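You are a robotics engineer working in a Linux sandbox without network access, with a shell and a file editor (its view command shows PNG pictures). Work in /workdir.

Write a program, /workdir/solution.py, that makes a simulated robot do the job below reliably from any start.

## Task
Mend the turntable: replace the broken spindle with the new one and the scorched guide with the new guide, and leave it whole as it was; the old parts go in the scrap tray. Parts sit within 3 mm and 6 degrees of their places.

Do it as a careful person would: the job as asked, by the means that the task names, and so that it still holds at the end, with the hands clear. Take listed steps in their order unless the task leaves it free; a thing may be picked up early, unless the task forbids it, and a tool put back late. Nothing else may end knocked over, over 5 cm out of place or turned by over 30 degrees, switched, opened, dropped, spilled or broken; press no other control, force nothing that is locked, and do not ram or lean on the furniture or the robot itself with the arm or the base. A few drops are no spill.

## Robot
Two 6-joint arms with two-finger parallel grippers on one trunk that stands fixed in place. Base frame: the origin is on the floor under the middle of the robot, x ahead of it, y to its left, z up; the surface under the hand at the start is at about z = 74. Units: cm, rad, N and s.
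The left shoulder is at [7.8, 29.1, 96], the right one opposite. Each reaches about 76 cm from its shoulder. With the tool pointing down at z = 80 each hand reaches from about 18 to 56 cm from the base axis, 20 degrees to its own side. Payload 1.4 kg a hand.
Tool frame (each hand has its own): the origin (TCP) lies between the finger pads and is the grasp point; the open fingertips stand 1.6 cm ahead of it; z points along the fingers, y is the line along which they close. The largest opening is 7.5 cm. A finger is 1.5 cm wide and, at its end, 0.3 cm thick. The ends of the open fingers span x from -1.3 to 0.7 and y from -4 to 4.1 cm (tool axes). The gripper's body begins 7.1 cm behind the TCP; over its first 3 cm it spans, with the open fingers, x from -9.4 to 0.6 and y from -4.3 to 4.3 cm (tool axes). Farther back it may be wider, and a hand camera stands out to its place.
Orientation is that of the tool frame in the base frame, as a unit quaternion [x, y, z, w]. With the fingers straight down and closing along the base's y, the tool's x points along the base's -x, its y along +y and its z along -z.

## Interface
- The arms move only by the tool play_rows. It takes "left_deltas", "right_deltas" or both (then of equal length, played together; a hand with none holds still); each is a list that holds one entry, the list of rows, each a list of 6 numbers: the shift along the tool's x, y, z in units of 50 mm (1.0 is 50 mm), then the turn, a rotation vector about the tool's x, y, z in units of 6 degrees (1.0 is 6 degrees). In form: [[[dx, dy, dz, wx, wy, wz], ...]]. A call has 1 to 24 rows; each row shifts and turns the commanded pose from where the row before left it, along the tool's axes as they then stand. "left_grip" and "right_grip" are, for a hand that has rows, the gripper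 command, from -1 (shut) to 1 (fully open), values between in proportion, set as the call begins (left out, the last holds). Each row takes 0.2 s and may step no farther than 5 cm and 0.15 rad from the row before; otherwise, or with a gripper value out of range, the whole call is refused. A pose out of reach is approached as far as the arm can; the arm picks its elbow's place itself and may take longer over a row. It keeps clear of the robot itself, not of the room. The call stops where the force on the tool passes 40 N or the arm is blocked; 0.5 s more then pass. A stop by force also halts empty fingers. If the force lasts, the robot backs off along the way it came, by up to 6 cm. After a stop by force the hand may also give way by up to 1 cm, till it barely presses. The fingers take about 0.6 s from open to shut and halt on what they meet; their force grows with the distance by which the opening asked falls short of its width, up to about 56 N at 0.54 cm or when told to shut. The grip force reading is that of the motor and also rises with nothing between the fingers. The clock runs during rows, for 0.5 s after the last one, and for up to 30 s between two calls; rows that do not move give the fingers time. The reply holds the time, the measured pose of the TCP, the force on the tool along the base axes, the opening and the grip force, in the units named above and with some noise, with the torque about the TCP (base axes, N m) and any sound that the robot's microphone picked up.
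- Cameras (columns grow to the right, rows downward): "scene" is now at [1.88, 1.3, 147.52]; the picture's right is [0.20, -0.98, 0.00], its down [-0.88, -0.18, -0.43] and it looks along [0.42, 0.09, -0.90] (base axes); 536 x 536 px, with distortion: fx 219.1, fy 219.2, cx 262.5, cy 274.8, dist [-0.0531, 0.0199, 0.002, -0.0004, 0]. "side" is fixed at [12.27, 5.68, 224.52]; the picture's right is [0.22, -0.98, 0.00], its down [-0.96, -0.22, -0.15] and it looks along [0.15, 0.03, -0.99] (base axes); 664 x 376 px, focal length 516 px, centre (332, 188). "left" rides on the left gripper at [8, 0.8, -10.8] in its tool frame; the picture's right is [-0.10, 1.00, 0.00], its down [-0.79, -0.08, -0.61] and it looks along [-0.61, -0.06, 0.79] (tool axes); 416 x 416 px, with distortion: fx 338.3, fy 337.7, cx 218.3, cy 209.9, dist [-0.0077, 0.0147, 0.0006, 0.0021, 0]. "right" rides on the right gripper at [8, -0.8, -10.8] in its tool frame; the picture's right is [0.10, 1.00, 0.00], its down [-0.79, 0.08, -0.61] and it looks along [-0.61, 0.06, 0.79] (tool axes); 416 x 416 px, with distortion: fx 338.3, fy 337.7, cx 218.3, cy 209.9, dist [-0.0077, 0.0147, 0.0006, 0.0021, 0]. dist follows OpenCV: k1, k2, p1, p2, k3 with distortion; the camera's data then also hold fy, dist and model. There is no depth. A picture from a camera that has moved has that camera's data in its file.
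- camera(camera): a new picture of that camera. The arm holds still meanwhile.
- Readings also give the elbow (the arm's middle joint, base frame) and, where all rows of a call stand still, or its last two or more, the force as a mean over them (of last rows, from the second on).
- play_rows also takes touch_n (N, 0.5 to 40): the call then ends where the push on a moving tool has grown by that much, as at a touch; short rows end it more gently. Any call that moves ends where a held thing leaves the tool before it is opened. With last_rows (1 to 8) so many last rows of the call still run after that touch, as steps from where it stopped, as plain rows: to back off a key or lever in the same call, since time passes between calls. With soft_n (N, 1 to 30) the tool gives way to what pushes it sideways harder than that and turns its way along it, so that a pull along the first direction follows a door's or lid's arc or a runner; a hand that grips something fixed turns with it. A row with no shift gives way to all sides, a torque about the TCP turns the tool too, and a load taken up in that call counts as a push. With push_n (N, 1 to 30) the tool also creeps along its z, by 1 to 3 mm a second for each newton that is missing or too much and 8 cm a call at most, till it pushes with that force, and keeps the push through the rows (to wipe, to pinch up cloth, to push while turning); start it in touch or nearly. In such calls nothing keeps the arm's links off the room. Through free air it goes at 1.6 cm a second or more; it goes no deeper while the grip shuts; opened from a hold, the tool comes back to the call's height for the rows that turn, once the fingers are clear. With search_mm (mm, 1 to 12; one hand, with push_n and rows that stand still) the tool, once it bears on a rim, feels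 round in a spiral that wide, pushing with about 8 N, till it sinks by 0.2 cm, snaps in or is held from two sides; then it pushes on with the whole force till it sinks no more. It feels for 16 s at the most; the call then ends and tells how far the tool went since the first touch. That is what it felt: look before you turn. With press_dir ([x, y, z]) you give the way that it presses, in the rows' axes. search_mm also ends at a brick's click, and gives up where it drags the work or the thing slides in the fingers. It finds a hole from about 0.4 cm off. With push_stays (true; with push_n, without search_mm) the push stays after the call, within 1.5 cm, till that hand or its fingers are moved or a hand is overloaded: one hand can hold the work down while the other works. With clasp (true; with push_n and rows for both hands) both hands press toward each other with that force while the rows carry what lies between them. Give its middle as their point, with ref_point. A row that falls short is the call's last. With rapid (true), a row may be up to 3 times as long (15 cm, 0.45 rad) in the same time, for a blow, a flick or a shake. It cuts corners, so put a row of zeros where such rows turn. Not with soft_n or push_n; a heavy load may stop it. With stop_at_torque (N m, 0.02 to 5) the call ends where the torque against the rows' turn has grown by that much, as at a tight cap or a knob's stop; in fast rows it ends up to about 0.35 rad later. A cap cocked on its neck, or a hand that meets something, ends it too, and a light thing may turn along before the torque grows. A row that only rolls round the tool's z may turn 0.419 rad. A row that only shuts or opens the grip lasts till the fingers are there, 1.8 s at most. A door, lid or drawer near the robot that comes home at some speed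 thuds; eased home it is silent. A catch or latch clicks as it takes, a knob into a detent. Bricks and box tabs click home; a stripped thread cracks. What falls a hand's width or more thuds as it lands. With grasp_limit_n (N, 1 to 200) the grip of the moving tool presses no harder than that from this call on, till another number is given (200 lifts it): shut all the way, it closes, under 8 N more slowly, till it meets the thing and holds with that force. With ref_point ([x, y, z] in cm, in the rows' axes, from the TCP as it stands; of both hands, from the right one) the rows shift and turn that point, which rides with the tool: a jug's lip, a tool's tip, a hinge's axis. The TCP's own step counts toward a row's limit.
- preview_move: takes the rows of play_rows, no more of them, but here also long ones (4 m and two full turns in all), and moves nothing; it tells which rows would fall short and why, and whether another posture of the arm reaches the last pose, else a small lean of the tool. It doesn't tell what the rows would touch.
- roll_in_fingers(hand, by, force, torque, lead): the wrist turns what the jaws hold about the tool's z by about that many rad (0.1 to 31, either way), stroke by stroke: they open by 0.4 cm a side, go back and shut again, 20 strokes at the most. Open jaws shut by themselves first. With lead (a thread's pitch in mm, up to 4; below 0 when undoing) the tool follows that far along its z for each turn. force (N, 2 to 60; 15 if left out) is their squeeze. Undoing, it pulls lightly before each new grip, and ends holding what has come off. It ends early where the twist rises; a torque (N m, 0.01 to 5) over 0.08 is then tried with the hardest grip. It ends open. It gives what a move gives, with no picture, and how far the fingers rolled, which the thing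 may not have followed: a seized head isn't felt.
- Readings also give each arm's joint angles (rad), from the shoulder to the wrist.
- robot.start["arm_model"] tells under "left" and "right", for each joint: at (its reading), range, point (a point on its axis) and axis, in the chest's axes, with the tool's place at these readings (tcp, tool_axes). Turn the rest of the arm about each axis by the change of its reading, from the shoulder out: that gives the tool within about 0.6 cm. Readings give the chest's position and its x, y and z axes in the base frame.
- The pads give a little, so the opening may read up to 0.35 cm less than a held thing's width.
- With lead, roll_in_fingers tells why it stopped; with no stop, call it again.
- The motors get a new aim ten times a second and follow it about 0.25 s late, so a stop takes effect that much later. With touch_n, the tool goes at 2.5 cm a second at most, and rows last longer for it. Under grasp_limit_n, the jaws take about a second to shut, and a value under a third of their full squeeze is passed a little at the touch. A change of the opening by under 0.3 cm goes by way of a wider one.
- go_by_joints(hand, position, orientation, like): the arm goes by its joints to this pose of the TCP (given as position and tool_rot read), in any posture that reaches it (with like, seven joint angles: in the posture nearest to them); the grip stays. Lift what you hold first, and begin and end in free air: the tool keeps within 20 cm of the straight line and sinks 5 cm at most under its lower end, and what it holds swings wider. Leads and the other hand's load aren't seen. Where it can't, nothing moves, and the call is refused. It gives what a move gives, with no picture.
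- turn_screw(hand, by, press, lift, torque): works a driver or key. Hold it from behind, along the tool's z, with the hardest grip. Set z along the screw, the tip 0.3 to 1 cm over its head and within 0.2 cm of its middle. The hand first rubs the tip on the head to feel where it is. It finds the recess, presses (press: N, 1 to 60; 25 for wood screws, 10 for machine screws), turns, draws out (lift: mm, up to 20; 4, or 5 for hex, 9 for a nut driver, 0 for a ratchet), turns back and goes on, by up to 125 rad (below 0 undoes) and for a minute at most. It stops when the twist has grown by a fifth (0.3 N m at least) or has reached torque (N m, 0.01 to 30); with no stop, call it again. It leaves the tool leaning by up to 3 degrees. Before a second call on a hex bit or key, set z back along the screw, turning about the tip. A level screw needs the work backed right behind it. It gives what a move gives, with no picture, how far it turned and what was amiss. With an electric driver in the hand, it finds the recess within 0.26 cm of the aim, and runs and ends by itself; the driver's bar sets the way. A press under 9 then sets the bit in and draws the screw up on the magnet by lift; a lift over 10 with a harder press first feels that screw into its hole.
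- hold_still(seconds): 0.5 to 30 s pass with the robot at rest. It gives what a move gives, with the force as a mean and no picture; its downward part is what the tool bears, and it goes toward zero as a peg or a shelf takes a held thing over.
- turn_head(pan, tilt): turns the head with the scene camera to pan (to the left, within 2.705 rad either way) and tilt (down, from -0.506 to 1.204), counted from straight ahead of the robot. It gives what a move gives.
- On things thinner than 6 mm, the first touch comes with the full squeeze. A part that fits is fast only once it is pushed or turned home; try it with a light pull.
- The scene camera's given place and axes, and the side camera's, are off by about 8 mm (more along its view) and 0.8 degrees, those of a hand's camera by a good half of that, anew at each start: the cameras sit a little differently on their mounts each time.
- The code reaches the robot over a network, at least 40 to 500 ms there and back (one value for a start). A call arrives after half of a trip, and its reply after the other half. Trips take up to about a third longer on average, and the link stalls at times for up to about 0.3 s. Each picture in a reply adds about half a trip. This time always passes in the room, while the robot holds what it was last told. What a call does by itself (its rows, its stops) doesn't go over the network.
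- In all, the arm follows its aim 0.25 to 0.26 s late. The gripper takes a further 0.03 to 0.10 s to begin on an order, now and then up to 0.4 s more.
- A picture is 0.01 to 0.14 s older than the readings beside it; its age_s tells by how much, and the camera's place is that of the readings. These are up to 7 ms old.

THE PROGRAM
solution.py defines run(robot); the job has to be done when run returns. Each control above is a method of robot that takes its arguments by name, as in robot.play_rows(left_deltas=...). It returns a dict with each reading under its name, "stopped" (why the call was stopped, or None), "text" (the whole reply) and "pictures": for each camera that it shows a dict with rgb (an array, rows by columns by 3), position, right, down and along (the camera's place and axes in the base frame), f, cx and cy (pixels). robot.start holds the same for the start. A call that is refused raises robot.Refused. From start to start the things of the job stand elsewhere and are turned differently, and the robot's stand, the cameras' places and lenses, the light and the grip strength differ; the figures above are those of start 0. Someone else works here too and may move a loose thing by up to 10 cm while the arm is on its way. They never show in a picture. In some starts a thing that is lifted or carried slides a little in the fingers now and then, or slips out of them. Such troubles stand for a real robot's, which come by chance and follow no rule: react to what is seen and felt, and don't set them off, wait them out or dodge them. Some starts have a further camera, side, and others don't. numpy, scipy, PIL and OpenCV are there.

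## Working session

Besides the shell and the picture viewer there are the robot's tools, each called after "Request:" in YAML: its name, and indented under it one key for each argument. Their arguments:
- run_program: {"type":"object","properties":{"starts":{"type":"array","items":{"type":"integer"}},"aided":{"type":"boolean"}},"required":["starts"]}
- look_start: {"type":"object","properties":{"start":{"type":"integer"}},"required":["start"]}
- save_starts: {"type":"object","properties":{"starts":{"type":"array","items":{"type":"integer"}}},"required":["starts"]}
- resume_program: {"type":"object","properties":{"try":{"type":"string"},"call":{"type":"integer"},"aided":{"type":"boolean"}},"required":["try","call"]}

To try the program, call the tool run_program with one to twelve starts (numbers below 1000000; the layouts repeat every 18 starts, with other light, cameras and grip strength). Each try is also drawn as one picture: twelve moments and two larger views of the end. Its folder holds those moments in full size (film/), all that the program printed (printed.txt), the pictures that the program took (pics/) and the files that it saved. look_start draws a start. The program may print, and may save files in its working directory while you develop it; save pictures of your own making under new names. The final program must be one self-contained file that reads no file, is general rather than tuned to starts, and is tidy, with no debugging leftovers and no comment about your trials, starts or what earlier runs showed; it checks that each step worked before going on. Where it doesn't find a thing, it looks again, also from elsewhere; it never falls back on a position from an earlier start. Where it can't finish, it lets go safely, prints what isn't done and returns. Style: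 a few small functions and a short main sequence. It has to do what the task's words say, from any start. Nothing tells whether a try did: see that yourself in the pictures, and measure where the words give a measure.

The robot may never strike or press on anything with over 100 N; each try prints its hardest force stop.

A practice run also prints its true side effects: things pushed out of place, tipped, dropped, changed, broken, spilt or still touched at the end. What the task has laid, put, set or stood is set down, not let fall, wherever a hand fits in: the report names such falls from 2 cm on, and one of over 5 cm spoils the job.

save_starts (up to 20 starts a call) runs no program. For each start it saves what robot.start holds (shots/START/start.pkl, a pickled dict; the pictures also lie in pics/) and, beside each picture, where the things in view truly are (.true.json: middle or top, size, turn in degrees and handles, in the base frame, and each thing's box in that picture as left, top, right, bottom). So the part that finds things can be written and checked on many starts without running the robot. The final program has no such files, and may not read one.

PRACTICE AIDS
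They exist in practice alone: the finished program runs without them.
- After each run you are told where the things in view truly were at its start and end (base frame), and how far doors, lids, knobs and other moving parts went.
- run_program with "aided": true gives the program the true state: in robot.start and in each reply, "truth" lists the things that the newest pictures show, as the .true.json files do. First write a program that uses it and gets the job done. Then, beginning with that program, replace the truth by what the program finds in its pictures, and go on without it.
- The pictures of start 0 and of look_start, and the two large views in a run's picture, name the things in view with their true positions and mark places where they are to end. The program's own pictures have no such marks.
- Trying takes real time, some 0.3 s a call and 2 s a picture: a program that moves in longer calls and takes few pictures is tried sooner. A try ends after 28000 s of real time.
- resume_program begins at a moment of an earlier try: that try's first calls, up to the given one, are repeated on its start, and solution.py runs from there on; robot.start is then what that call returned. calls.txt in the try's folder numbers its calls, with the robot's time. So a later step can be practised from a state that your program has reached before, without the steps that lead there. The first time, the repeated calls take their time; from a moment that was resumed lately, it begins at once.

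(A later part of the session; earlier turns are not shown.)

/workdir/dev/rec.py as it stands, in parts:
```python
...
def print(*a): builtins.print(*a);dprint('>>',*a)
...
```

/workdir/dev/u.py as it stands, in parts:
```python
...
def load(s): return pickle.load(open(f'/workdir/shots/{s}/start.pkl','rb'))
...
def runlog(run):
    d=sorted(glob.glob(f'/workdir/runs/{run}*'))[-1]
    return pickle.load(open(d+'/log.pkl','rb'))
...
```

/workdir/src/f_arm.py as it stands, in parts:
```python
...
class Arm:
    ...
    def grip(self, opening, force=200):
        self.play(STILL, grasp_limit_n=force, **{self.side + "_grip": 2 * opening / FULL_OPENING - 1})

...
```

```bash
cd /workdir; cat dev/u.py | head -40; cat dev/rec.py; cat dev/z0.py; cat mk.py; cat dev/ed.py
```

```text
import numpy as np, cv2, json, pickle, glob, os
from scipy.spatial.transform import Rotation as Rot
np.set_printoptions(precision=3,suppress=True,linewidth=170)
def load(s): return pickle.load(open(f'/workdir/shots/{s}/start.pkl','rb'))
def truth(s):
    seen={}
    for f in glob.glob(f'/workdir/shots/{s}/pics/*.true.json'):
        for t in json.load(open(f))['things']: seen[t['name']]=t
    return seen
def T(R,p):
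    M=np.eye(4);M[:3,:3]=R;M[:3,3]=p;return M
def toolT(d,h): return T(Rot.from_quat(d[h+'_tool_rot']).as_matrix(),d[h+'_position'])
def camT(p):
    R=np.array([p['right'],p['down'],p['along']]).T
    return T(Rot.from_matrix(R).as_matrix(),p['position'])
def proj(p,X,C=None):
    C=camT(p) if C is None else C
    Y=(np.atleast_2d(X)-C[:3,3])@C[:3,:3]
    x,y=Y[:,0]/Y[:,2],Y[:,1]/Y[:,2]
    k1,k2,p1,p2,k3=p.get('dist',[0]*5)
    r=x*x+y*y;g=1+k1*r+k2*r*r+k3*r**3
    return np.c_[p['f']*(x*g+2*p1*x*y+p2*(r+2*x*x))+p['cx'],p.get('fy',p['f'])*(y*g+p1*(r+2*y*y)+2*p2*x*y)+p['cy']]
inv=np.linalg.inv
def sheet(ims,n,name,scale=1):
    ims=[cv2.resize(i,None,fx=scale,fy=scale,interpolation=cv2.INTER_CUBIC if scale>1 else cv2.INTER_AREA) if scale!=1 else i for i in ims]
    h=max(i.shape[0] for i in ims);w=max(i.shape[1] for i in ims)
    rows=(len(ims)+n-1)//n
    o=np.zeros((rows*h,n*w,3),np.uint8)
    for k,i in enumerate(ims): o[k//n*h:k//n*h+i.shape[0],k%n*w:k%n*w+i.shape[1]]=i
    cv2.imwrite('/workdir/v/'+name+'.png',o)
def bgr(p): return np.ascontiguousarray(p['rgb'][:,:,::-1])
def runlog(run):
    d=sorted(glob.glob(f'/workdir/runs/{run}*'))[-1]
    return pickle.load(open(d+'/log.pkl','rb'))
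def pics(L): return [(c,p,o) for n,k,o in L if n=='camera' for c,p in o['pictures'].items()]
def ortho(p,c,z,half,res,C=None,img=None):
    n=int(2*half/res);g=(np.arange(n)-(n-1)/2)*res
    X=np.stack(np.broadcast_arrays(c[0]-g[:,None],c[1]-g[None,:],z),-1).reshape(-1,3)
    uv=proj(p,X,C).astype(np.float32).reshape(n,n,2)
    return cv2.remap(bgr(p) if img is None else img,uv[...,0],uv[...,1],cv2.INTER_CUBIC)

import pickle, time
np.set_printoptions(precision=2, suppress=True, linewidth=190)
import builtins
_out=open('dbg.txt','w')
def dprint(*a): builtins.print(*a,file=_out,flush=True)
def print(*a): builtins.print(*a);dprint('>>',*a)
SNAP=globals().get('SNAP')
BENCH=[]
def plain(v): return isinstance(v,(np.ndarray,float,int,bool,str,np.generic,type(None))) or type(v) in (tuple,list) and all(map(plain,v))
def objects(b):
    O={'bench':b,'belief':b.belief}
    for a in (b.left,b.right):
        O[a.side]=a
        for k,v in vars(a).items():
            if isinstance(v,Unknown): O[a.side+k]=v
    for t in b.things: O[t.name]=t
    return O
def snapshot(b):
    return pickle.dumps({n:{k:(('arm',v.side) if isinstance(v,Arm) else v) for k,v in vars(o).items() if (plain(v) or isinstance(v,Arm)) and k not in ('balls','solids','rests')} for n,o in objects(b).items()})
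def restore(b):
    if not SNAP: return False
    import base64,zlib
    D=pickle.loads(zlib.decompress(base64.b64decode(SNAP)))
    for n,o in objects(b).items():
        for k,v in D.get(n,{}).items():
            if n=='belief':
                cur=getattr(o,k);cur[tuple(slice(0,m) for m in v.shape)]=v
            else: setattr(o,k,getattr(b,v[1]) if type(v) is tuple and len(v)==2 and isinstance(v[0],str) and v[0]=='arm' else v)
    return True
_binit=Bench.__init__
def binit(self,r): _binit(self,r);BENCH.append(self)
Bench.__init__=binit
class Rec:
    def __init__(s,r):
        s._r=r;s.start=dict(r.start);s.log=[('start',{},s.start)];s.Refused=r.Refused;s.last=r.start;s.truth={};s.note(r.start);s.snaps={};s.n0=globals().get('CALL0',0)
        if s.start['t']>1:
            if not SNAP:
                for h in ('left','right'): s.start.update(r.go_by_joints(hand=h,position=s.start[h+'_position'],orientation=s.start[h+'_tool_rot']));s.n0+=1
            s.start['pictures']={h:r.camera(camera=h)['pictures'][h] for h in ('left','right')};s.n0+=2
        s.log+=[('none',{},{})]*s.n0
    def note(s,o): s.truth.update({t['name']:t for t in o.get('truth',[])})
    def snap(s):
        if BENCH: s.snaps[len(s.log)-1]=snapshot(BENCH[0])
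    def __getattr__(s,n):
        def f(**k):
            o=getattr(s._r,n)(**k);s.log.append((n,k,o));s.last=o;s.note(o);return o
        return f
    def save(s):
        s.snap();pickle.dump(s.log,open('log.pkl','wb'));pickle.dump(s.snaps,open('snaps.pkl','wb'))
    def tr(s,*names):
        for t in s.last.get('truth',[]):
            if t['name'] in names: dprint('    TRUE',t['name'],t['centre'],'yaw',t['yaw'],'tilt',t['tilt'],t['foot_top_z'])
def run(robot):
    r=Rec(robot)
    try: main(r)
    except Exception as e:
        import traceback;dprint(traceback.format_exc());print('EXC',repr(e)[:200])
    finally: r.save()
DBG={'n':0,'obs':[]}
def pstr(P): return '%s yaw %.1f tilt %.1f'%(P[:3,3],np.degrees(yaw(P)),np.degrees(tilt(P)))
_measure,_observe,_look,_move=measure,observe,Arm.look,Arm.move
def measure(*a):
    out=_measure(*a);DBG['m']=out;return out
def observe(picture,thing,shape,free):
    ok=_observe(picture,thing,shape,free);fit,(sl,prior,ch,post)=DBG['m'];E=shape(inv(fit.pose)[:3,3]);usual=shape==getattr(thing,'shape',shape)
    DBG['obs'].append(dict(n=picture.n,name=thing.name,ok=ok,fit=fit.pose,share=fit.share,cam=picture.camera.pose,pose=thing.pose,prior=prior,change=ch,pts=E.points,free=np.packbits(free>.5),usual=usual))
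    tr={t['name']:t for t in picture.truth}.get(thing.name)
    b=BENCH[0];rel='rel %s'%apply(inv(b.base.pose),thing.point) if thing is not b.base and norm(thing.point-b.base.point)<9 else ''
    if thing.name!='fingers' and (usual or ok): dprint('   pic',picture.n,picture.camera.holder.side[0],thing.name,('OK' if ok else 'NO')+'*'*(not usual),'%.2f/%d chi %.0f'%(fit.share,fit.count,ch@inv(prior)@ch),pstr(thing.pose),rel,'TRUE %s %s %s'%(tr['centre'],tr['yaw'],tr['tilt']) if tr else '')
    return ok
def look_(self):
    p=_look(self);p.n=len(self.robot.log)-1;p.truth=self.robot.last.get('truth',[]);self.robot.last['cam']=self.camera.pose;self.robot.last['mount']=self.camera.local;self.robot.last['opening']=self.opening;self.robot.log[0][2]['obs']=DBG['obs'];return p
def move_(self,*g,**k):
    self.robot.snap();ok=_move(self,*g,**k);e=to_twist(self.pose@inv(g[-1]));o=self.robot.last
    dprint('#%d t%.0f'%(len(self.robot.log)-1,o['t']),self.side[0],'to',g[-1][:3,3].round(1),'err',self.pose[:3,3]-g[-1][:3,3],np.degrees(e[3:]).round(1),'trim %.0f'%(abs(self.trim).max()*1e3),'Fz',o[self.side+'_contact_force'][2],'w',self.opening,k.get('press',''),'' if ok else 'STOP %s'%self.robot.log[-2][2].get('stopped'),o.get('heard') or '',*[l for l in o['text'].split('\n') if 'leant' in l])
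    return ok
Arm.look,Arm.move=look_,move_
def main(r):
    b=Job(r);steps=[b.survey,b.set_platter_aside,b.find_old_guide,b.replace_spindle,b.replace_guide,b.put_platter_back]
    b.stage=0;restore(b)
    for i in range(b.stage,len(steps)):
        b.stage=i;dprint('=====',steps[i].__name__,len(r.log)-1);steps[i]()
import sys,glob,pickle,zlib,base64
script=sys.argv[1];out=''.join(open(f).read() for f in sorted(glob.glob('/workdir/src/*.py')))
if script!='final':
    if len(sys.argv)>2:
        out+='CALL0=%s\n'%sys.argv[3]
        f=glob.glob('/workdir/runs/%s*/snaps.pkl'%sys.argv[2])
        if f: out+='SNAP=%r\n'%base64.b64encode(zlib.compress(pickle.load(open(sorted(f)[0],'rb'))[int(sys.argv[3])]))
    out+=''.join(open('/workdir/dev/%s.py'%n).read() for n in ['rec']+script.split('+'))
open('/workdir/solution.py','w').write(out);compile(out,'solution.py','exec')
def sub(f,a,b):
    f='/workdir/'+f;s=open(f).read();assert a in s,(f,a);open(f,'w').write(s.replace(a,b,1))
def cut(f,a,b,new=''):
    f='/workdir/'+f;s=open(f).read();i=s.index(a);j=s.index(b,i+1) if b else len(s);open(f,'w').write(s[:i]+new+s[j:])
```

```bash
cd /workdir; cat src/b_fit.py src/e_belief.py
```

```text
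# ---------------------------------------------------------------- pictures and outline fitting

BRIGHT, PALE, RED, WARM, DARK, ANY = range(6)
EDGE_NOISE = 1.5
Outline = namedtuple("Outline", "points tangents channels")
Fit = namedtuple("Fit", "pose covariance information share count")


def outline(corners, channel, step=0.5):
    """Edge samples along a path whose left side, as the camera sees it, is higher in the channel."""
    corners = np.array(corners, float)
    sides = np.diff(corners, axis=0)
    lengths = norm(sides, axis=1)
    counts = np.maximum(1, np.round(lengths / step).astype(int))
    which = np.repeat(np.arange(len(sides)), counts)
    shares = (np.cumsum(counts)[which] - np.arange(len(which)) - 0.5) / counts[which]
    return Outline(corners[which] + shares[:, None] * sides[which], sides[which] / lengths[which, None],
                   np.full(len(which), channel))


def joined(*outlines):
    return Outline(*map(np.concatenate, zip(*outlines)))


def only(edges, keep):
    return Outline(*(field[keep] for field in edges))


def sample(image, pixels):
    if not pixels.size:
        return np.zeros(pixels.shape[:2] + image.shape[2:], np.float32)
    return cv2.remap(image, pixels.astype(np.float32), None, cv2.INTER_LINEAR, borderMode=cv2.BORDER_REPLICATE)


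def strength(difference):
    """A difference of colours counts whichever way it goes."""
    return norm(difference, axis=2) if difference.ndim == 3 else difference


def silhouette(eye, pieces, channel, step, hiding=()):
    """The outline of convex pieces as seen from the eye, but for what other pieces hide or touch."""
    ahead = -eye / norm(eye)
    right = np.cross(ahead, np.eye(3)[np.abs(ahead).argmin()])
    axes = np.array([right, np.cross(ahead, right)]).T / norm(right)

    def flat(points):
        return (points - eye) @ axes / np.maximum((points - eye) @ ahead, 0.5)[:, None]

    scale = 190 / np.abs(flat(np.concatenate([*pieces, *hiding]))).max()
    filled, outlines = np.zeros((400, 400), np.uint8), []
    for piece in [*pieces, *hiding]:
        corners = np.round(16 * (200 + scale * flat(piece))).astype(np.int32)
        hull = cv2.convexHull(corners, clockwise=True, returnPoints=False)[:, 0]
        cv2.fillConvexPoly(filled, corners[hull], 1, shift=4)
        outlines.append(outline(piece[np.r_[hull, hull[0]]], channel, step))
    edges = joined(*outlines[:len(pieces)])
    along = flat(edges.points + 0.01 * edges.tangents) - flat(edges.points)
    outward = np.c_[-along[:, 1], along[:, 0]] / (norm(along, axis=1, keepdims=True) + 1e-12)
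    columns, rows = np.round(200 + scale * flat(edges.points) + 3 * outward).astype(int).T
    return only(edges, filled[rows, columns] == 0)


class Picture:
    """One camera picture, with the camera's pose and a mask of what the hand leaves free."""

    def __init__(self, shot, camera=None):
        self.camera = camera
        self.rgb = np.asarray(shot["rgb"], np.float32)
        self.focal = np.array([shot["f"], shot.get("fy", shot["f"])])
        self.centre = np.array([shot["cx"], shot["cy"]])
        self.distortion = np.array(shot.get("dist", np.zeros(5)), float)
        self.pose = shift(shot["position"])
        self.pose[:3, :3] = Rotation.from_matrix(np.c_[shot["right"], shot["down"], shot["along"]]).as_matrix()
        self.free = np.zeros(self.rgb.shape[:2], np.float32)
        self.free[3:-3, 3:-3] = 1
        smooth = cv2.GaussianBlur(self.rgb, (0, 0), 0.7) / 128
        red, green, blue = cv2.split(smooth)
        self.channels = {BRIGHT: smooth.mean(2), PALE: blue, DARK: -red, ANY: 0.6 * smooth,
                         RED: np.log((red + 0.1) / (green + 0.1)), WARM: (red - blue) / (red + blue + 0.1)}

    def pixels(self, points):
        """Where points given in the camera's frame appear."""
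        depth = np.maximum(points[..., 2], 0.5)
        x, y = np.clip(points[..., 0] / depth, -3, 3), np.clip(points[..., 1] / depth, -3, 3)
        k1, k2, p1, p2, k3 = self.distortion
        r2 = np.minimum(x * x + y * y, 3.5)
        gain = 1 + r2 * (k1 + r2 * (k2 + r2 * k3))
        u = x * gain + 2 * p1 * x * y + p2 * (r2 + 2 * x * x)
        v = y * gain + 2 * p2 * x * y + p1 * (r2 + 2 * y * y)
        return np.stack([u, v], -1) * self.focal + self.centre

    def locate(self, points):
        """Where points of the room appear."""
        return self.pixels(apply(inv(self.camera.pose), points))

    def trace(self, pose, edges):
        """Pixels and normals of an outline whose pose is given in the camera's frame."""
        pixels = self.pixels(apply(pose, edges.points))
        along = self.pixels(apply(pose, edges.points + 0.05 * edges.tangents)) - pixels
        along /= norm(along, axis=1, keepdims=True) + 1e-9
        return pixels, np.c_[along[:, 1], -along[:, 0]]

    def motion(self, pose, edges, basis):
        """Pixel motion of each edge sample for each twist of the basis."""
        pixels = self.pixels(apply(pose, edges.points))
        moved = [self.pixels(apply(pose @ from_twist(1e-3 * twist), edges.points)) for twist in basis.T]
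        return (np.stack(moved, -1) - pixels[..., None]) / 1e-3

    def contrast(self, edges, pixels, normals, width):
        """Rise across the edges; pixels holds one row of places for each edge sample."""
        rise = np.zeros(pixels.shape[:2], np.float32)
        for channel in np.unique(edges.channels):
            rows = edges.channels == channel
            image, step = self.channels[channel], width * normals[rows, None]
            rise[rows] = strength(sample(image, pixels[rows] + step) - sample(image, pixels[rows] - step))
        return rise


def search_outline(picture, pose, basis, edges, free, clear):
    """Coarse search: draws twists from the prior and keeps narrowing them to those that match best."""
    pixels, normals = picture.trace(pose, edges)
    keep = np.flatnonzero((np.abs(pixels - picture.centre) < 1.25 * picture.centre).all(1))
    if len(keep) < 8:
        return np.zeros(6)
    keep = keep[::1 + len(keep) // 160]
    edges, pixels, normals = only(edges, keep), pixels[keep], normals[keep]
    motion = picture.motion(pose, edges, basis)
    sizes, ways = np.linalg.eigh(np.einsum("nik,nil->kl", motion, motion) / len(keep))
    sizes = np.sqrt(np.maximum(sizes, 1e-9))
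    random = np.random.default_rng(0)
    tries = random.normal(size=(1500, 6)) * 1.2
    for width in np.geomspace(np.clip(sizes.max() / 3, 2, 9), 1.5, 5):
        places = pixels[:, None] + (motion @ tries.T).transpose(0, 2, 1)
        match = np.tanh(picture.contrast(edges, places, normals, width) / (3 * clear))
        seen = sample(free, places)
        score = (match * seen + 0.35 * (1 - seen)).mean(0) - 0.002 * (tries ** 2).sum(1)
        best = tries[np.argsort(-score)[:30]]
        jitter = random.normal(size=(900, 6)) * np.minimum(0.5, 0.6 * width / sizes) @ ways.T
        tries = np.r_[best, np.repeat(best, 30, 0) + jitter]
    return best[0]


def match_edges(picture, edges, pixels, normals, reach, free, clear):
    """For each edge sample: the distance to the likeliest edge within reach, whether it is seen and found."""
    offsets = np.arange(-reach, reach + 0.1, 0.5)
    places = pixels[:, None] + offsets[:, None] * normals[:, None]
    along = np.c_[-normals[:, 1], normals[:, 0]][:, None]
    rise = np.mean([picture.contrast(edges, places + k * along, normals, 1.0) for k in (-1.5, 0, 1.5)], 0)
    before, here, after = rise[:, :-2], rise[:, 1:-1], rise[:, 2:]
    peaks = (here > before) & (here >= after) & (here > clear) & (sample(free, places)[:, 1:-1] > 0.5)
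    score = peaks * np.sqrt(np.abs(here)) * np.exp(-(offsets[1:-1] / reach) ** 2)
    best = np.arange(len(pixels)), score.argmax(1)
    bend = np.minimum(before[best] - 2 * here[best] + after[best], -1e-9)
    distance = offsets[1:-1][best[1]] + np.clip(0.25 * (before[best] - after[best]) / bend, -0.5, 0.5)
    seen = sample(free, pixels[None])[0] > 0.5
    return distance, seen, seen & peaks[best]


def fit_outline(picture, pose, covariance, shape, free, clear=0.04):
    """Refines a pose (camera frame) of a shape, which gives its outline for a place of the eye."""
    values, vectors = np.linalg.eigh(covariance)
    basis = vectors * np.sqrt(np.maximum(values, 1e-12))
    state = search_outline(picture, pose, basis, shape(inv(pose)[:3, 3]), free, clear)
    for reach in (6, 4, 3, 2.5, 2, 2):
        now = pose @ from_twist(basis @ state)
        edges = shape(inv(now)[:3, 3])
        pixels, normals = picture.trace(now, edges)
        distance, seen, found = match_edges(picture, edges, pixels, normals, reach, free, clear)
        slopes = np.einsum("ni,nik->nk", normals, picture.motion(now, edges, basis))
        step = np.zeros(6)
        for _ in range(4):
            weights = found / (1 + ((distance - slopes @ step) / (0.35 * reach)) ** 2) / EDGE_NOISE ** 2
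            information = (slopes.T * weights) @ slopes
            step = np.linalg.solve(information + np.eye(6), (slopes.T * weights) @ distance - state)
        state = state + step
    good = found & (np.abs(distance - slopes @ step) < 1.2)
    return Fit(pose @ from_twist(basis @ state), basis @ inv(information + np.eye(6)) @ basis.T,
               inv(basis).T @ information @ inv(basis), good.sum() / max(seen.sum(), 1), int(good.sum()))


def level_grid(centre, reach, cell):
    """Points of a level square; rows run along x and columns along y."""
    steps = np.arange(-round(reach / cell), round(reach / cell) + 1) * cell
    return centre + np.stack(np.meshgrid(steps, steps, 0, indexing="ij"), -1)[:, :, 0]


def likely_poses(picture, free, shape, rests, centre, reach, cell):
    """Slides the outline of each resting pose over a level plane; gives the poses that match best."""
    eye = picture.camera.pose[:3, 3]
    rests = [shift(centre[:2], 0) @ rest for rest in rests]
    outlines = [shape(apply(inv(rest), eye)) for rest in rests]
    margin = int((max(norm(edges.points, axis=1).max() for edges in outlines) + 3) / cell)
    grid = level_grid(centre, reach + margin * cell, cell)
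    pixels, size = picture.locate(grid), len(grid) - 2 * margin
    seen = cv2.erode(sample(free, pixels), np.ones((3, 3)))

    @lru_cache(None)
    def response(channel, way):
        image = cv2.GaussianBlur(sample(picture.channels[channel], pixels), (0, 0), 0.6)
        rise = np.cos(way) * cv2.Sobel(image, -1, 0, 1) + np.sin(way) * cv2.Sobel(image, -1, 1, 0)
        return np.tanh(strength(rise) / 0.6).astype(np.float32) * seen + 0.25 * (1 - seen)

    def on_plane(points):
        return (eye + (points - eye) * (centre[2] - eye[2]) / (points[:, 2:] - eye[2]) - centre)[:, :2] / cell

    scores = np.zeros((len(rests), size, size), np.float32)
    for score, rest, edges in zip(scores, rests, outlines):
        places = on_plane(apply(rest, edges.points))
        along = on_plane(apply(rest, edges.points + 0.05 * edges.tangents)) - places
        ways = np.round(heading(along.T) / rad(15) + 6) % 24 * rad(15)
        for (i, j), channel, way in zip(np.clip(np.round(places) + margin, 0, 2 * margin).astype(int),
                                        edges.channels, ways):
            score += response(channel, way)[i:i + size, j:j + size]
        score /= len(places)
    poses = []
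    for _ in range(4):
        k, i, j = np.unravel_index(scores.argmax(), scores.shape)
        poses.append(shift(grid[i + margin, j + margin] - centre) @ rests[k])
        scores[max(k - 2, 0):k + 3, max(i - 5, 0):i + 6, max(j - 5, 0):j + 6] = -1
    return poses


# ---------------------------------------------------------------- what is known, and how well

class Belief:
    """One Kalman filter over the arms' errors and the poses of all things."""

    def __init__(self):
        self.mean, self.covariance = np.zeros(0), np.zeros((0, 0))

    def update(self, slopes, prior, change, posterior):
        gain = self.covariance @ slopes.T @ inv(prior)
        self.mean += gain @ change
        self.covariance -= gain @ (prior - posterior) @ gain.T
        self.covariance = (self.covariance + self.covariance.T) / 2


class Unknown:
    """Six numbers of the belief, which may stand for the error of a pose."""

    def __init__(self, belief, pose, covariance):
        self.belief, self.index = belief, slice(len(belief.mean), len(belief.mean) + 6)
        belief.mean, belief.covariance = np.pad(belief.mean, (0, 6)), np.pad(belief.covariance, (0, 6))
        self.reset(pose, covariance)

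    def reset(self, pose, covariance):
        self.anchor = pose
        self.loosen(covariance, keep=0.0)

    def loosen(self, covariance, keep=1.0):
        self.belief.mean[self.index] *= keep
        self.belief.covariance[self.index] *= keep
        self.belief.covariance[:, self.index] *= keep
        self.belief.covariance[self.index, self.index] += covariance

    @property
    def value(self):
        return self.belief.mean[self.index]

    @property
    def local(self):
        return self.anchor @ from_twist(self.value)

    def columns(self, block):
        slopes = np.zeros((6, len(self.belief.mean)))
        slopes[:, self.index] = block
        return slopes


class Thing(Unknown):
    """A thing that rests in the room or rides in the hand of its holder."""
    solids, balls, share, clear = (), np.zeros((0, 4)), 0.6, False

    def __init__(self, belief, name):
        super().__init__(belief, np.eye(4), spread(0, 0))
        self.name, self.holder, self.known = name, None, False

    def put(self, pose, covariance, holder=None):
        self.holder, self.known = holder, True
        self.reset(inv(holder.pose) @ pose if holder else pose, covariance)

    def shapes(self):
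        """Functions that give the outline for a place of the eye, to be tried in turn."""
        return (self.shape,)

    def stances(self):
        """Lists of the poses in which it may rest on a surface, to be tried in turn."""
        return (self.rests,)

    def orient(self, picture):
        """Settles how the thing is turned where its outline leaves that open."""
        return True

    def spin(self, angle):
        """Turns the thing's frame about its axis and keeps what is known of its place."""
        change, belief = adjoint(turn("z", -angle)), self.belief
        self.anchor = self.anchor @ turn("z", angle)
        belief.mean[self.index] = change @ self.value
        belief.covariance[self.index] = change @ belief.covariance[self.index]
        belief.covariance[:, self.index] = belief.covariance[:, self.index] @ change.T

    @property
    def pose(self):
        return self.holder.pose @ self.local if self.holder else self.local

    @property
    def point(self):
        return self.pose[:3, 3]

    def slopes(self):
        return self.columns(adjoint(self.pose)) + (self.holder.slopes() if self.holder else 0)


def measure(picture, thing, shape, free):
    """Fits an outline near where the thing is believed to be; gives the fit and the filter's update."""
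    slopes = adjoint(inv(thing.pose)) @ (thing.slopes() - picture.camera.slopes())
    prior = slopes @ thing.belief.covariance @ slopes.T + spread(0.02, 0.1)
    expected = inv(picture.camera.pose) @ thing.pose
    fit = fit_outline(picture, expected, prior, shape, free)
    return fit, (slopes, prior, to_twist(inv(expected) @ fit.pose), fit.covariance)


def observe(picture, thing, shape, free):
    """Takes the picture into the belief if it shows the thing about where it should be."""
    fit, (slopes, prior, change, posterior) = measure(picture, thing, shape, free)
    seen = fit.share > thing.share and fit.count > 20 and change @ inv(prior) @ change < 35
    if seen:
        thing.belief.update(slopes, prior, change, posterior)
    return seen
```

```bash
cd /workdir; ls runs | tail -6; grep -n "=====" runs/039_start17/dbg.txt; sed -n 1,70p runs/039_start17/dbg.txt | cut -c1-200
```

```text
039_start0
039_start1
039_start10
039_start14
039_start17
039_start2
1:===== survey 0
23:===== set_platter_aside 34
148:    b.stage=i;dprint('=====',steps[i].__name__,len(r.log)-1);steps[i]()
===== survey 0
#5 t8 r to [ 32. -42.  97.] err [0.11 0.16 0.09] [-0.2 -0.2  0.2] trim 1 Fz -0.3 w 7.49   
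#6 t11 l to [ 31.7   7.8 102.4] err [ 0.01  0.08 -0.03] [ 0.2 -0.1  0.2] trim 1 Fz -1.3 w 7.49   
   pic 8 l base OK 1.00/169 chi 6 [43.72 12.84 79.  ] yaw 1.9 tilt 0.0  
#9 t17 l to [32. 42. 97.] err [0.14 0.01 0.11] [-0.1 -0.2 -0. ] trim 1 Fz 0.3 w 7.49   
#10 t22 r to [ 32.6   1.5 100.9] err [-0.19  0.06  0.  ] [ 0.3 -0.2  0.4] trim 9 Fz -2.1 w 7.49   
   pic 12 r base OK 0.95/188 chi 2 [43.59 12.86 79.01] yaw 0.7 tilt 0.0  
#13 t26 r to [38.9  2.7 96.8] err [-0.01 -0.12 -0.1 ] [-0.4  0.1 -0.4] trim 10 Fz -2.9 w 7.49   
   pic 15 r base OK 0.97/168 chi 1 [43.55 12.83 79.01] yaw 1.0 tilt 0.0  
#16 t30 r to [33.5  8.2 96.8] err [ 0.19 -0.11  0.11] [0.  0.3 0.1] trim 4 Fz 1.7 w 7.49   
   pic 18 r base OK 0.83/206 chi 4 [43.63 12.9  79.01] yaw 0.4 tilt 0.0  
#19 t36 r to [ 32.4 -20.1 100.3] err [-0.19  0.17 -0.05] [-0.4  0.1  0.3] trim 3 Fz -0.2 w 7.49   
   pic 21 r scrap tray OK 0.81/94 chi 2 [ 50.47 -18.99  76.99] yaw -0.3 tilt 0.0  TRUE [49.5, -19.0, 75.5] -90.0 0
#22 t40 r to [ 26.3 -15.7  98.3] err [-0.12 -0.29 -0.07] [-0.5  0.6 -0.5] trim 4 Fz 0.0 w 7.49   
   pic 24 r drilled block OK 0.97/70 chi 0 [ 28.94 -14.79  75.59] yaw -0.0 tilt 0.0  TRUE [28.6, -14.9, 74.8] -85.0 0
#25 t45 r to [ 32. -42.  97.] err [ 0.03 -0.09 -0.01] [-0.4 -0.1  0.2] trim 2 Fz -0.5 w 7.49   
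#26 t49 l to [35.4 15.9 98.1] err [-0.1  -0.23 -0.09] [-0.7  0.4 -0.2] trim 6 Fz -0.7 w 7.49   
   pic 28 l base OK 0.88/234 chi 5 [43.54 13.23 79.01] yaw -0.1 tilt 0.0  
#29 t53 l to [35.8 10.7 98.4] err [ 0.01  0.19 -0.01] [ 0.3 -0.2  0.1] trim 5 Fz -0.9 w 7.49   
   pic 31 l base OK 0.90/208 chi 1 [43.54 13.23 79.01] yaw -0.2 tilt 0.0  
#32 t60 l to [40.7 20.5 98.4] err [ 0.02 -0.13 -0.11] [ 0.4  0.2 -0.1] trim 3 Fz 1.1 w 7.49   
   pic 34 l base OK 1.00/176 chi 3 [43.59 13.18 79.01] yaw -0.1 tilt 0.0  
===== set_platter_aside 34
#36 t68 l to [ 31.7  38.2 100.9] err [0.01 0.11 0.08] [ 0.1 -0.1  0.1] trim 3 Fz -0.7 w 7.49   
   pic 38 l new guide OK 0.97/156 chi 0 [36.72 46.55 74.72] yaw 55.7 tilt 0.3  TRUE [36.5, 46.1, 74.7] -64.0 0
#39 t72 l to [32. 42. 97.] err [ 0.06 -0.03 -0.22] [ 0.2  0.1 -0. ] trim 2 Fz -1.0 w 7.49   
#40 t77 r to [35.2  4.8 99.7] err [-0.2   0.15 -0.13] [-0.   0.3  0.4] trim 3 Fz -2.1 w 7.49   
   pic 42 r glass platter OK 1.00/76 chi 0 [43.72 13.2  82.27] yaw -0.1 tilt 0.3 rel [0.16 0.   3.26] TRUE [43.0, 13.0, 81.1] -90.0 0
#43 t81 l to [ 28.5  47.7 102.4] err [-0.11  0.05  0.13] [ 0.4 -0.1 -0.2] trim 2 Fz 0.3 w 7.49   
#46 t85 l to [ 24.8  56.  102.4] err [-0.19 -0.05 -0.09] [0.2 0.3 0.3] trim 5 Fz -2.9 w 7.49   
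#49 t92 r to [ 32. -42.  97.] err [-0.09 -0.06 -0.06] [ 0.1  0.4 -0.1] trim 4 Fz 0.2 w 7.49   
#52 t100 l to [35.6  1.3 86. ] err [-0.21 -0.08 -0.15] [0.2 0.1 0. ] trim 5 Fz -0.7 w 2.39   
#53 t103 l to [36.8  2.2 83.8] err [ 0.04 -0.13  0.05] [-0.1  0.  -0.2] trim 3 Fz 0.2 w 2.39   
#54 t105 l to [37.5  2.8 82.2] err [-0.02 -0.03  0.06] [-0.   0.  -0.1] trim 3 Fz 0.9 w 2.39   
>> glass platter: it is not between the fingers; trying again
#57 t116 l to [36.2  2.2 88.6] err [ 0.06  0.1  -0.12] [-0.1  0.2  0.5] trim 2 Fz 0.3 w 2.43   
#58 t121 l to [32. 42. 97.] err [-0.19  0.07  0.09] [0.1 0.  0. ] trim 2 Fz 0.0 w 2.43   
#59 t126 r to [ 34.6   5.6 100.1] err [0.08 0.47 0.07] [ 0.9 -0.3  0.2] trim 4 Fz 2.7 w 7.49   
   pic 61 r glass platter OK 1.00/55 chi 5 [43.9  13.63 82.38] yaw -0.8 tilt 0.7 rel [0.22 0.43 3.36] TRUE [43.0, 13.4, 81.1] -90.0 0
#62 t130 l to [ 28.6  47.7 102.4] err [-0.05  0.11  0.07] [ 0.4 -0.2 -0. ] trim 3 Fz -0.2 w 2.43   
#65 t134 l to [ 24.9  56.1 102.4] err [-0.05  0.06 -0.15] [-0.2  0.3  0.2] trim 3 Fz 0.3 w 2.43   
#68 t141 r to [ 32. -42.  97.] err [-0.35 -0.   -0.05] [0.  0.7 0.4] trim 3 Fz -0.4 w 7.49   
#71 t149 l to [35.6  1.8 86. ] err [-0.28 -0.18  0.04] [-0.1  0.3 -0.3] trim 3 Fz 0.0 w 2.43   
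#72 t151 l to [36.8  2.7 83.7] err [ 0.02 -0.2   0.05] [-0.5 -0.   0.1] trim 2 Fz -0.2 w 2.43   
#73 t153 l to [36.8  2.7 83.7] err [-0.08 -0.06 -0.02] [-0.2  0.2 -0. ] trim 3 Fz -0.5 w 2.43   
#74 t155 l to [37.6  3.3 82.2] err [ 0.02 -0.08 -0.01] [ 0.1  0.2 -0.3] trim 3 Fz 1.0 w 2.43   
>> glass platter: it is not between the fingers; trying again
#77 t167 l to [36.2  2.4 88.5] err [ 0.1   0.13 -0.23] [-0.1  0.2  0.3] trim 5 Fz -0.5 w 2.43   
#78 t171 l to [32. 42. 97.] err [-0.05  0.22 -0.08] [0.4 0.1 0. ] trim 3 Fz -0.8 w 2.43   
#79 t177 r to [ 34.7   5.9 100.1] err [-0.04  0.11 -0.05] [ 0.6  0.  -0.2] trim 4 Fz -1.9 w 7.49   
   pic 81 r glass platter OK 1.00/57 chi 4 [44.01 13.75 82.39] yaw -1.4 tilt 0.6 rel [0.27 0.52 3.37] TRUE [43.0, 13.5, 81.1] -90.0 0
#82 t181 l to [ 28.7  47.7 102.4] err [-0.17 -0.    0.11] [ 0.4 -0.  -0.1] trim 3 Fz 0.1 w 2.43   
#85 t185 l to [ 24.9  56.1 102.4] err [-0.05  0.06 -0.11] [0.3 0.  0.4] trim 5 Fz -2.6 w 2.43   
#88 t192 r to [ 32. -42.  97.] err [-0.2   0.1   0.04] [-0.2  0.7  0.2] trim 4 Fz -1.3 w 7.49   
#91 t200 l to [35.6  2.1 86. ] err [-0.18 -0.17 -0.18] [-0.   0.2 -0. ] trim 5 Fz -0.4 w 2.43   
#92 t202 l to [36.8  2.9 83.8] err [ 0.12 -0.13  0.02] [-0.2 -0.1  0. ] trim 3 Fz -0.6 w 2.43   
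#93 t205 l to [37.6  3.5 82.2] err [-0.03 -0.11 -0.02] [-0.1  0.  -0.1] trim 3 Fz 0.6 w 2.43   
>> glass platter: it is not between the fingers; trying again
#96 t216 l to [36.1  2.6 88.5] err [ 0.03  0.13 -0.07] [0.  0.3 0. ] trim 3 Fz -1.1 w 2.39   
#97 t221 l to [32. 42. 97.] err [-0.03  0.01  0.05] [0.2 0.2 0. ] trim 2 Fz -0.6 w 2.39   
#98 t226 r to [ 34.7   6.  100. ] err [-0.03  0.17 -0.04] [ 0.4 -0.1 -0. ] trim 5 Fz -1.7 w 7.49   
   pic 100 r glass platter OK 1.00/56 chi 3 [44.11 13.8  82.47] yaw -1.9 tilt 0.8 rel [0.34 0.52 3.44] TRUE [43.0, 13.5, 81.1] -90.0 0
#101 t230 l to [ 28.7  47.8 102.5] err [-0.01  0.06  0.07] [ 0.3 -0.1  0.1] trim 2 Fz 0.2 w 2.39   
#104 t234 l to [ 25.   56.2 102.5] err [-0.11 -0.07 -0.03] [ 0.3  0.2 -0.1] trim 5 Fz -2.5 w 2.39   
#107 t241 r to [ 32. -42.  97.] err [-0.16 -0.01 -0.03] [0.1 0.6 0.3] trim 4 Fz -0.7 w 7.49   
#110 t249 l to [35.6  2.2 86.1] err [-0.1  -0.15 -0.11] [ 0.1  0.4 -0.2] trim 3 Fz 0.7 w 2.39   
#111 t252 l to [36.8  3.  83.8] err [ 0.07 -0.13 -0.03] [-0.3  0.  -0.2] trim 3 Fz 0.2 w 2.39   
#112 t254 l to [37.6  3.6 82.3] err [ 0.06 -0.04  0.02] [-0.1  0.1  0.2] trim 3 Fz 0.7 w 2.39   
>> glass platter: it is not between the fingers; trying again
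#115 t265 l to [36.2  2.6 88.5] err [ 0.13  0.16 -0.08] [0.  0.2 0.3] trim 3 Fz -1.7 w 2.36   
```

```bash
cd /workdir/dev; cat > t.py <<'E'
from u import *
L=runlog('039_start17')
for i,(n,k,o) in enumerate(L):
    if n=='play_rows' and k.get('left_grip')==-1: print(i,o['left_grip_width'],o['left_gripper_force'],o['left_position'],o['left_contact_force'],o['stopped'],L[i-1][2]['left_position'])
print(L[55][2]['text'])
E
python t.py; cat ../runs/039_start17/printed.txt | tail -30; ls ../runs/039_start17 ../runs/039_start17/film
```

```text
55 1.33 54.6 [37.41, 3.82, 82.39] [0.2, -0.4, 0.7] None [37.26, 3.33, 81.98]
75 1.44 54.1 [37.38, 4.03, 82.31] [0.1, -1.8, 1.6] None [37.27, 3.78, 81.94]
94 1.48 54.4 [37.22, 4.16, 82.3] [-0.9, -1.4, 1.0] None [37.15, 4.0, 81.92]
113 1.48 54.1 [37.23, 4.12, 82.3] [0.4, -2.8, 1.7] None [37.22, 4.01, 82.0]
133 1.48 54.4 [37.15, 4.2, 82.31] [-0.5, -2.5, 0.7] None [37.12, 4.08, 82.0]
153 1.48 54.0 [37.08, 4.23, 82.37] [0.2, -1.2, 0.4] None [37.07, 4.12, 81.96]
173 1.48 54.4 [36.93, 4.35, 82.34] [-0.6, -3.6, 0.0] None [36.94, 4.25, 81.99]
192 1.52 54.0 [36.8, 4.43, 82.32] [-1.0, -1.0, 1.2] None [36.84, 4.32, 81.94]
211 1.6 53.5 [36.57, 4.65, 82.39] [-0.7, -1.8, 2.3] None [36.55, 4.5, 81.93]
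231 1.37 54.3 [36.61, 4.41, 82.36] [-2.3, -0.3, 0.8] None [36.56, 4.29, 82.03]
t: 110.8
left_position: [37.41, 3.82, 82.39]
left_tool_rot: [0.281, 0.916, 0.246, 0.146]
left_contact_force: [0.2, -0.4, 0.7]
left_mean force: [-0.21, -0.97, 0.48]
left_ft_torque: [0.51, -0.12, -0.03]
left_grip_width: 1.33
left_gripper_force: 54.6
left_joint angles: [0.892, 0.841, 0.0, 1.349, 0.99, 2.15, 0.307]
left_elbow: [19.62, 13.1, 113.6]
right_position: [31.78, -41.72, 97.22]
right_tool_rot: [0.225, 0.974, 0.006, -0.007]
right_contact_force: [0.0, 0.0, -0.6]
right_mean force: [-0.15, -0.04, -0.35]
right_ft_torque: [0.03, 0.01, 0.0]
right_grip_width: 7.49
right_gripper_force: 0.1
right_joint angles: [-0.435, 0.225, 0.0, 1.607, 1.325, 1.562, 0.019]
right_elbow: [13.21, -33.29, 121.73]
left joints allow a turn about the tool's z of: [2.443, -1.745]
chest position: [-0.0, -0.0, 96.0]
chest axes: [[1.0, 0.0, 0.0], [0.0, 1.0, 0.0], [0.0, 0.0, 1.0]]
glass platter: it is not between the fingers; trying again
glass platter: it is not between the fingers; trying again
glass platter: it is not between the fingers; trying again
glass platter: it is not between the fingers; trying again
glass platter: it is not between the fingers; trying again
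glass platter: it is not between the fingers; trying again
glass platter: it is not between the fingers; trying again
glass platter: it is not between the fingers; trying again
glass platter: it is not between the fingers; trying again
glass platter: it is not between the fingers; trying again
EXC GiveUp('the glass platter does not get to its place')
../runs/039_start17:
calls.txt
dbg.txt
film
film.png
log.pkl
pics
printed.txt
snaps.pkl
solution.py

../runs/039_start17/film:
00_0s.png
01_30s.png
02_54s.png
03_77s.png
04_105s.png
05_141s.png
06_181s.png
07_230s.png
08_290s.png
09_367s.png
10_461s.png
11_568s.png
```

View /workdir/runs/039_start17/film/04_105s.png

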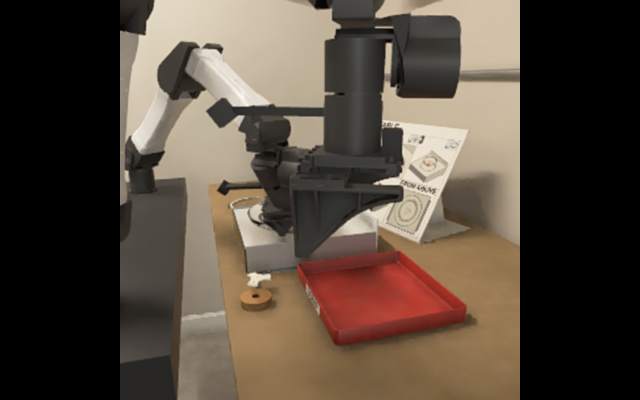

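```bash
cd /workdir/dev; cat > t.py <<'E'
from u import *
import re
for d in sorted(glob.glob('/workdir/runs/03[0-9]*')):
    try: L=pickle.load(open(d+'/log.pkl','rb'))
    except Exception: continue
    for i,(n,k,o) in enumerate(L):
        for h in ('left','right'):
            if n=='play_rows' and k.get(h+'_grip')==-1 and k.get('grasp_limit_n')==200 and L[i-1][2]:
                print(d[-13:],i,h[0],o[h+'_grip_width'],o[h+'_position'],np.subtract(o[h+'_position'],L[i-1][2][h+'_position']),np.round(o[h+'_joint angles'],2))
E
python t.py | awk '{c[$1]++; if (c[$1]<=3) print}'
```

```text
ns/030_start4 40 l 0.54 [42.14, 2.45, 82.58] [-0.09  0.12 -0.09] [0.57 0.47 0.   2.01 0.07 1.57 1.07]
ns/030_start4 72 l 0.83 [41.32, 1.59, 83.36] [ 0.18 -0.15  0.18] [0.61 0.44 0.   2.03 0.07 1.63 1.1 ]
ns/030_start8 42 l 0.45 [31.96, 3.35, 82.14] [-0.15  0.28 -0.22] [0.7  0.24 0.   2.36 0.   1.59 1.23]
ns/030_start8 206 l 0.51 [31.21, 57.54, 76.49] [ 0.09 -0.19  0.1 ] [-1.02  0.85  0.    1.59  0.78  1.03 -0.47]
ns/035_start3 42 l 0.69 [34.21, -6.26, 82.56] [-0.16 -0.04 -0.03] [1.08 0.94 0.   1.13 0.98 2.13 0.25]
ns/035_start3 195 l 0.53 [34.58, 51.35, 76.78] [ 0.02 -0.1  -0.03] [-0.56  0.4   0.    2.55 -0.39  1.5  -1.36]
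ns/035_start3 212 l 0.41 [32.19, 50.44, 76.85] [-0.33 -0.25 -0.25] [-0.57  0.33  0.    2.6  -0.33  1.5  -1.36]
ns/035_start4 38 l 0.58 [39.24, 0.87, 82.57] [-0.26  0.25 -0.21] [0.7  0.41 0.   2.11 0.06 1.78 1.42]
ns/035_start4 185 l 0.5 [36.5, 55.3, 76.0] [-0.15  0.07 -0.08] [-0.88  0.74  0.    1.79  0.41  1.1  -0.08]
ns/035_start4 206 l 0.4 [35.21, 53.82, 76.1] [-0.21  0.18 -0.14] [-0.87  0.69  0.    1.87  0.39  1.12 -0.09]
ns/035_start5 39 l 0.72 [33.15, 9.08, 82.58] [-0.04  0.4  -0.13] [0.42 0.26 0.   2.31 0.12 1.22 0.57]
ns/035_start8 41 l 0.63 [35.02, 4.33, 82.28] [-0.05  0.01 -0.02] [0.56 0.34 0.   2.23 0.06 1.38 0.9 ]
ns/035_start8 175 l 0.4 [28.19, 54.46, 76.6] [-0.2   0.22 -0.19] [-1.07  0.57  0.    2.1   0.31  1.08 -0.04]
ns/036_start3 42 l 0.58 [34.67, 11.27, 82.5] [-0.29  0.34 -0.26] [ 0.49  0.12  0.    2.52 -0.06  1.64  1.34]
ns/036_start3 203 l 0.5 [29.13, 64.95, 76.6] [-0.33  0.22 -0.19] [-1.18  0.77  0.    1.73  0.39  1.08  0.09]
ns/036_start3 228 l 0.49 [45.93, 15.06, 82.17] [ 0.08  0.3  -0.18] [0.17 0.71 0.   1.57 0.65 1.06 0.04]
ns/036_start4 39 l 0.68 [39.69, 0.64, 82.67] [ 0.14  0.21 -0.03] [0.7  0.42 0.   2.1  0.05 1.78 1.42]
ns/036_start4 255 l 0.43 [32.08, 53.14, 76.02] [-0.07  0.08 -0.08] [-0.94  0.54  0.    2.2   0.06  1.16  0.19]
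ns/036_start5 40 l 0.49 [32.83, 9.76, 82.51] [-0.27  0.41 -0.36] [0.41 0.25 0.   2.32 0.14 1.22 0.55]
ns/036_start5 295 l 0.49 [28.45, 59.98, 76.43] [-0.32  0.34 -0.23] [-1.12  0.69  0.    1.86  0.43  1.11 -0.09]
ns/036_start8 43 l 0.45 [34.81, 4.37, 82.3] [-0.31  0.23 -0.19] [0.56 0.33 0.   2.23 0.07 1.39 0.89]
ns/036_start8 65 l 0.72 [36.19, 9.15, 81.41] [-0.04  0.12 -0.06] [ 0.37  0.33  0.    2.34 -0.07  1.23  0.78]
ns/036_start8 210 l 0.54 [28.56, 55.33, 76.43] [-0.3   0.21 -0.25] [-1.07  0.6   0.    2.05  0.33  1.07 -0.06]
ns/039_start0 59 l 0.38 [36.32, 20.45, 81.96] [-0.02  0.32 -0.2 ] [0.05 0.29 0.   2.27 0.28 1.17 0.39]
ns/039_start0 280 l 0.38 [41.23, 60.09, 76.21] [-0.06  0.09 -0.05] [-0.88  0.8   0.    1.73  0.18  1.16  0.29]
ns/039_start1 59 l 0.75 [31.8, 2.11, 82.13] [0.08 0.23 0.3 ] [1.02 0.74 0.   1.54 0.92 2.15 0.51]
ns/039_start1 294 l 0.42 [32.19, 56.42, 76.97] [-0.25 -0.26 -0.22] [-0.68  0.43  0.    2.42 -0.26  1.57 -1.2 ]
ns/039_start1 334 l 0.42 [32.0, 57.2, 77.17] [-0.18 -0.24 -0.15] [-0.7   0.43  0.    2.41 -0.25  1.55 -1.23]
s/039_start10 54 l 0.51 [41.63, 2.11, 82.22] [-0.1  -0.24 -0.09] [0.83 0.9  0.   1.21 0.94 2.09 0.25]
s/039_start14 56 l 0.42 [33.4, 11.37, 81.42] [-0.3   0.24 -0.28] [ 0.5   0.13  0.    2.53 -0.01  1.64  1.41]
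s/039_start14 325 l 0.38 [34.75, 62.52, 77.13] [-0.26  0.22 -0.27] [-1.04  0.88  0.    1.49  0.62  1.04  0.  ]
s/039_start17 55 l 1.33 [37.41, 3.82, 82.39] [0.15 0.49 0.41] [0.89 0.84 0.   1.35 0.99 2.15 0.31]
s/039_start17 75 l 1.44 [37.38, 4.03, 82.31] [0.11 0.25 0.37] [0.89 0.82 0.   1.39 0.96 2.16 0.29]
s/039_start17 94 l 1.48 [37.22, 4.16, 82.3] [0.07 0.16 0.38] [0.89 0.8  0.   1.42 0.93 2.15 0.28]
ns/039_start2 57 l 1.03 [39.2, -4.5, 82.54] [0.19 0.07 0.45] [0.99 0.96 0.   1.12 0.9  2.13 0.01]
ns/039_start2 81 l 0.47 [38.74, -4.79, 82.44] [-0.38 -0.32 -0.24] [0.98 0.94 0.   1.13 0.9  2.06 0.01]
ns/039_start2 253 l 0.4 [36.88, 50.37, 76.45] [-0.33 -0.22 -0.2 ] [-0.51  0.44  0.    2.43 -0.23  1.48 -1.4 ]
```

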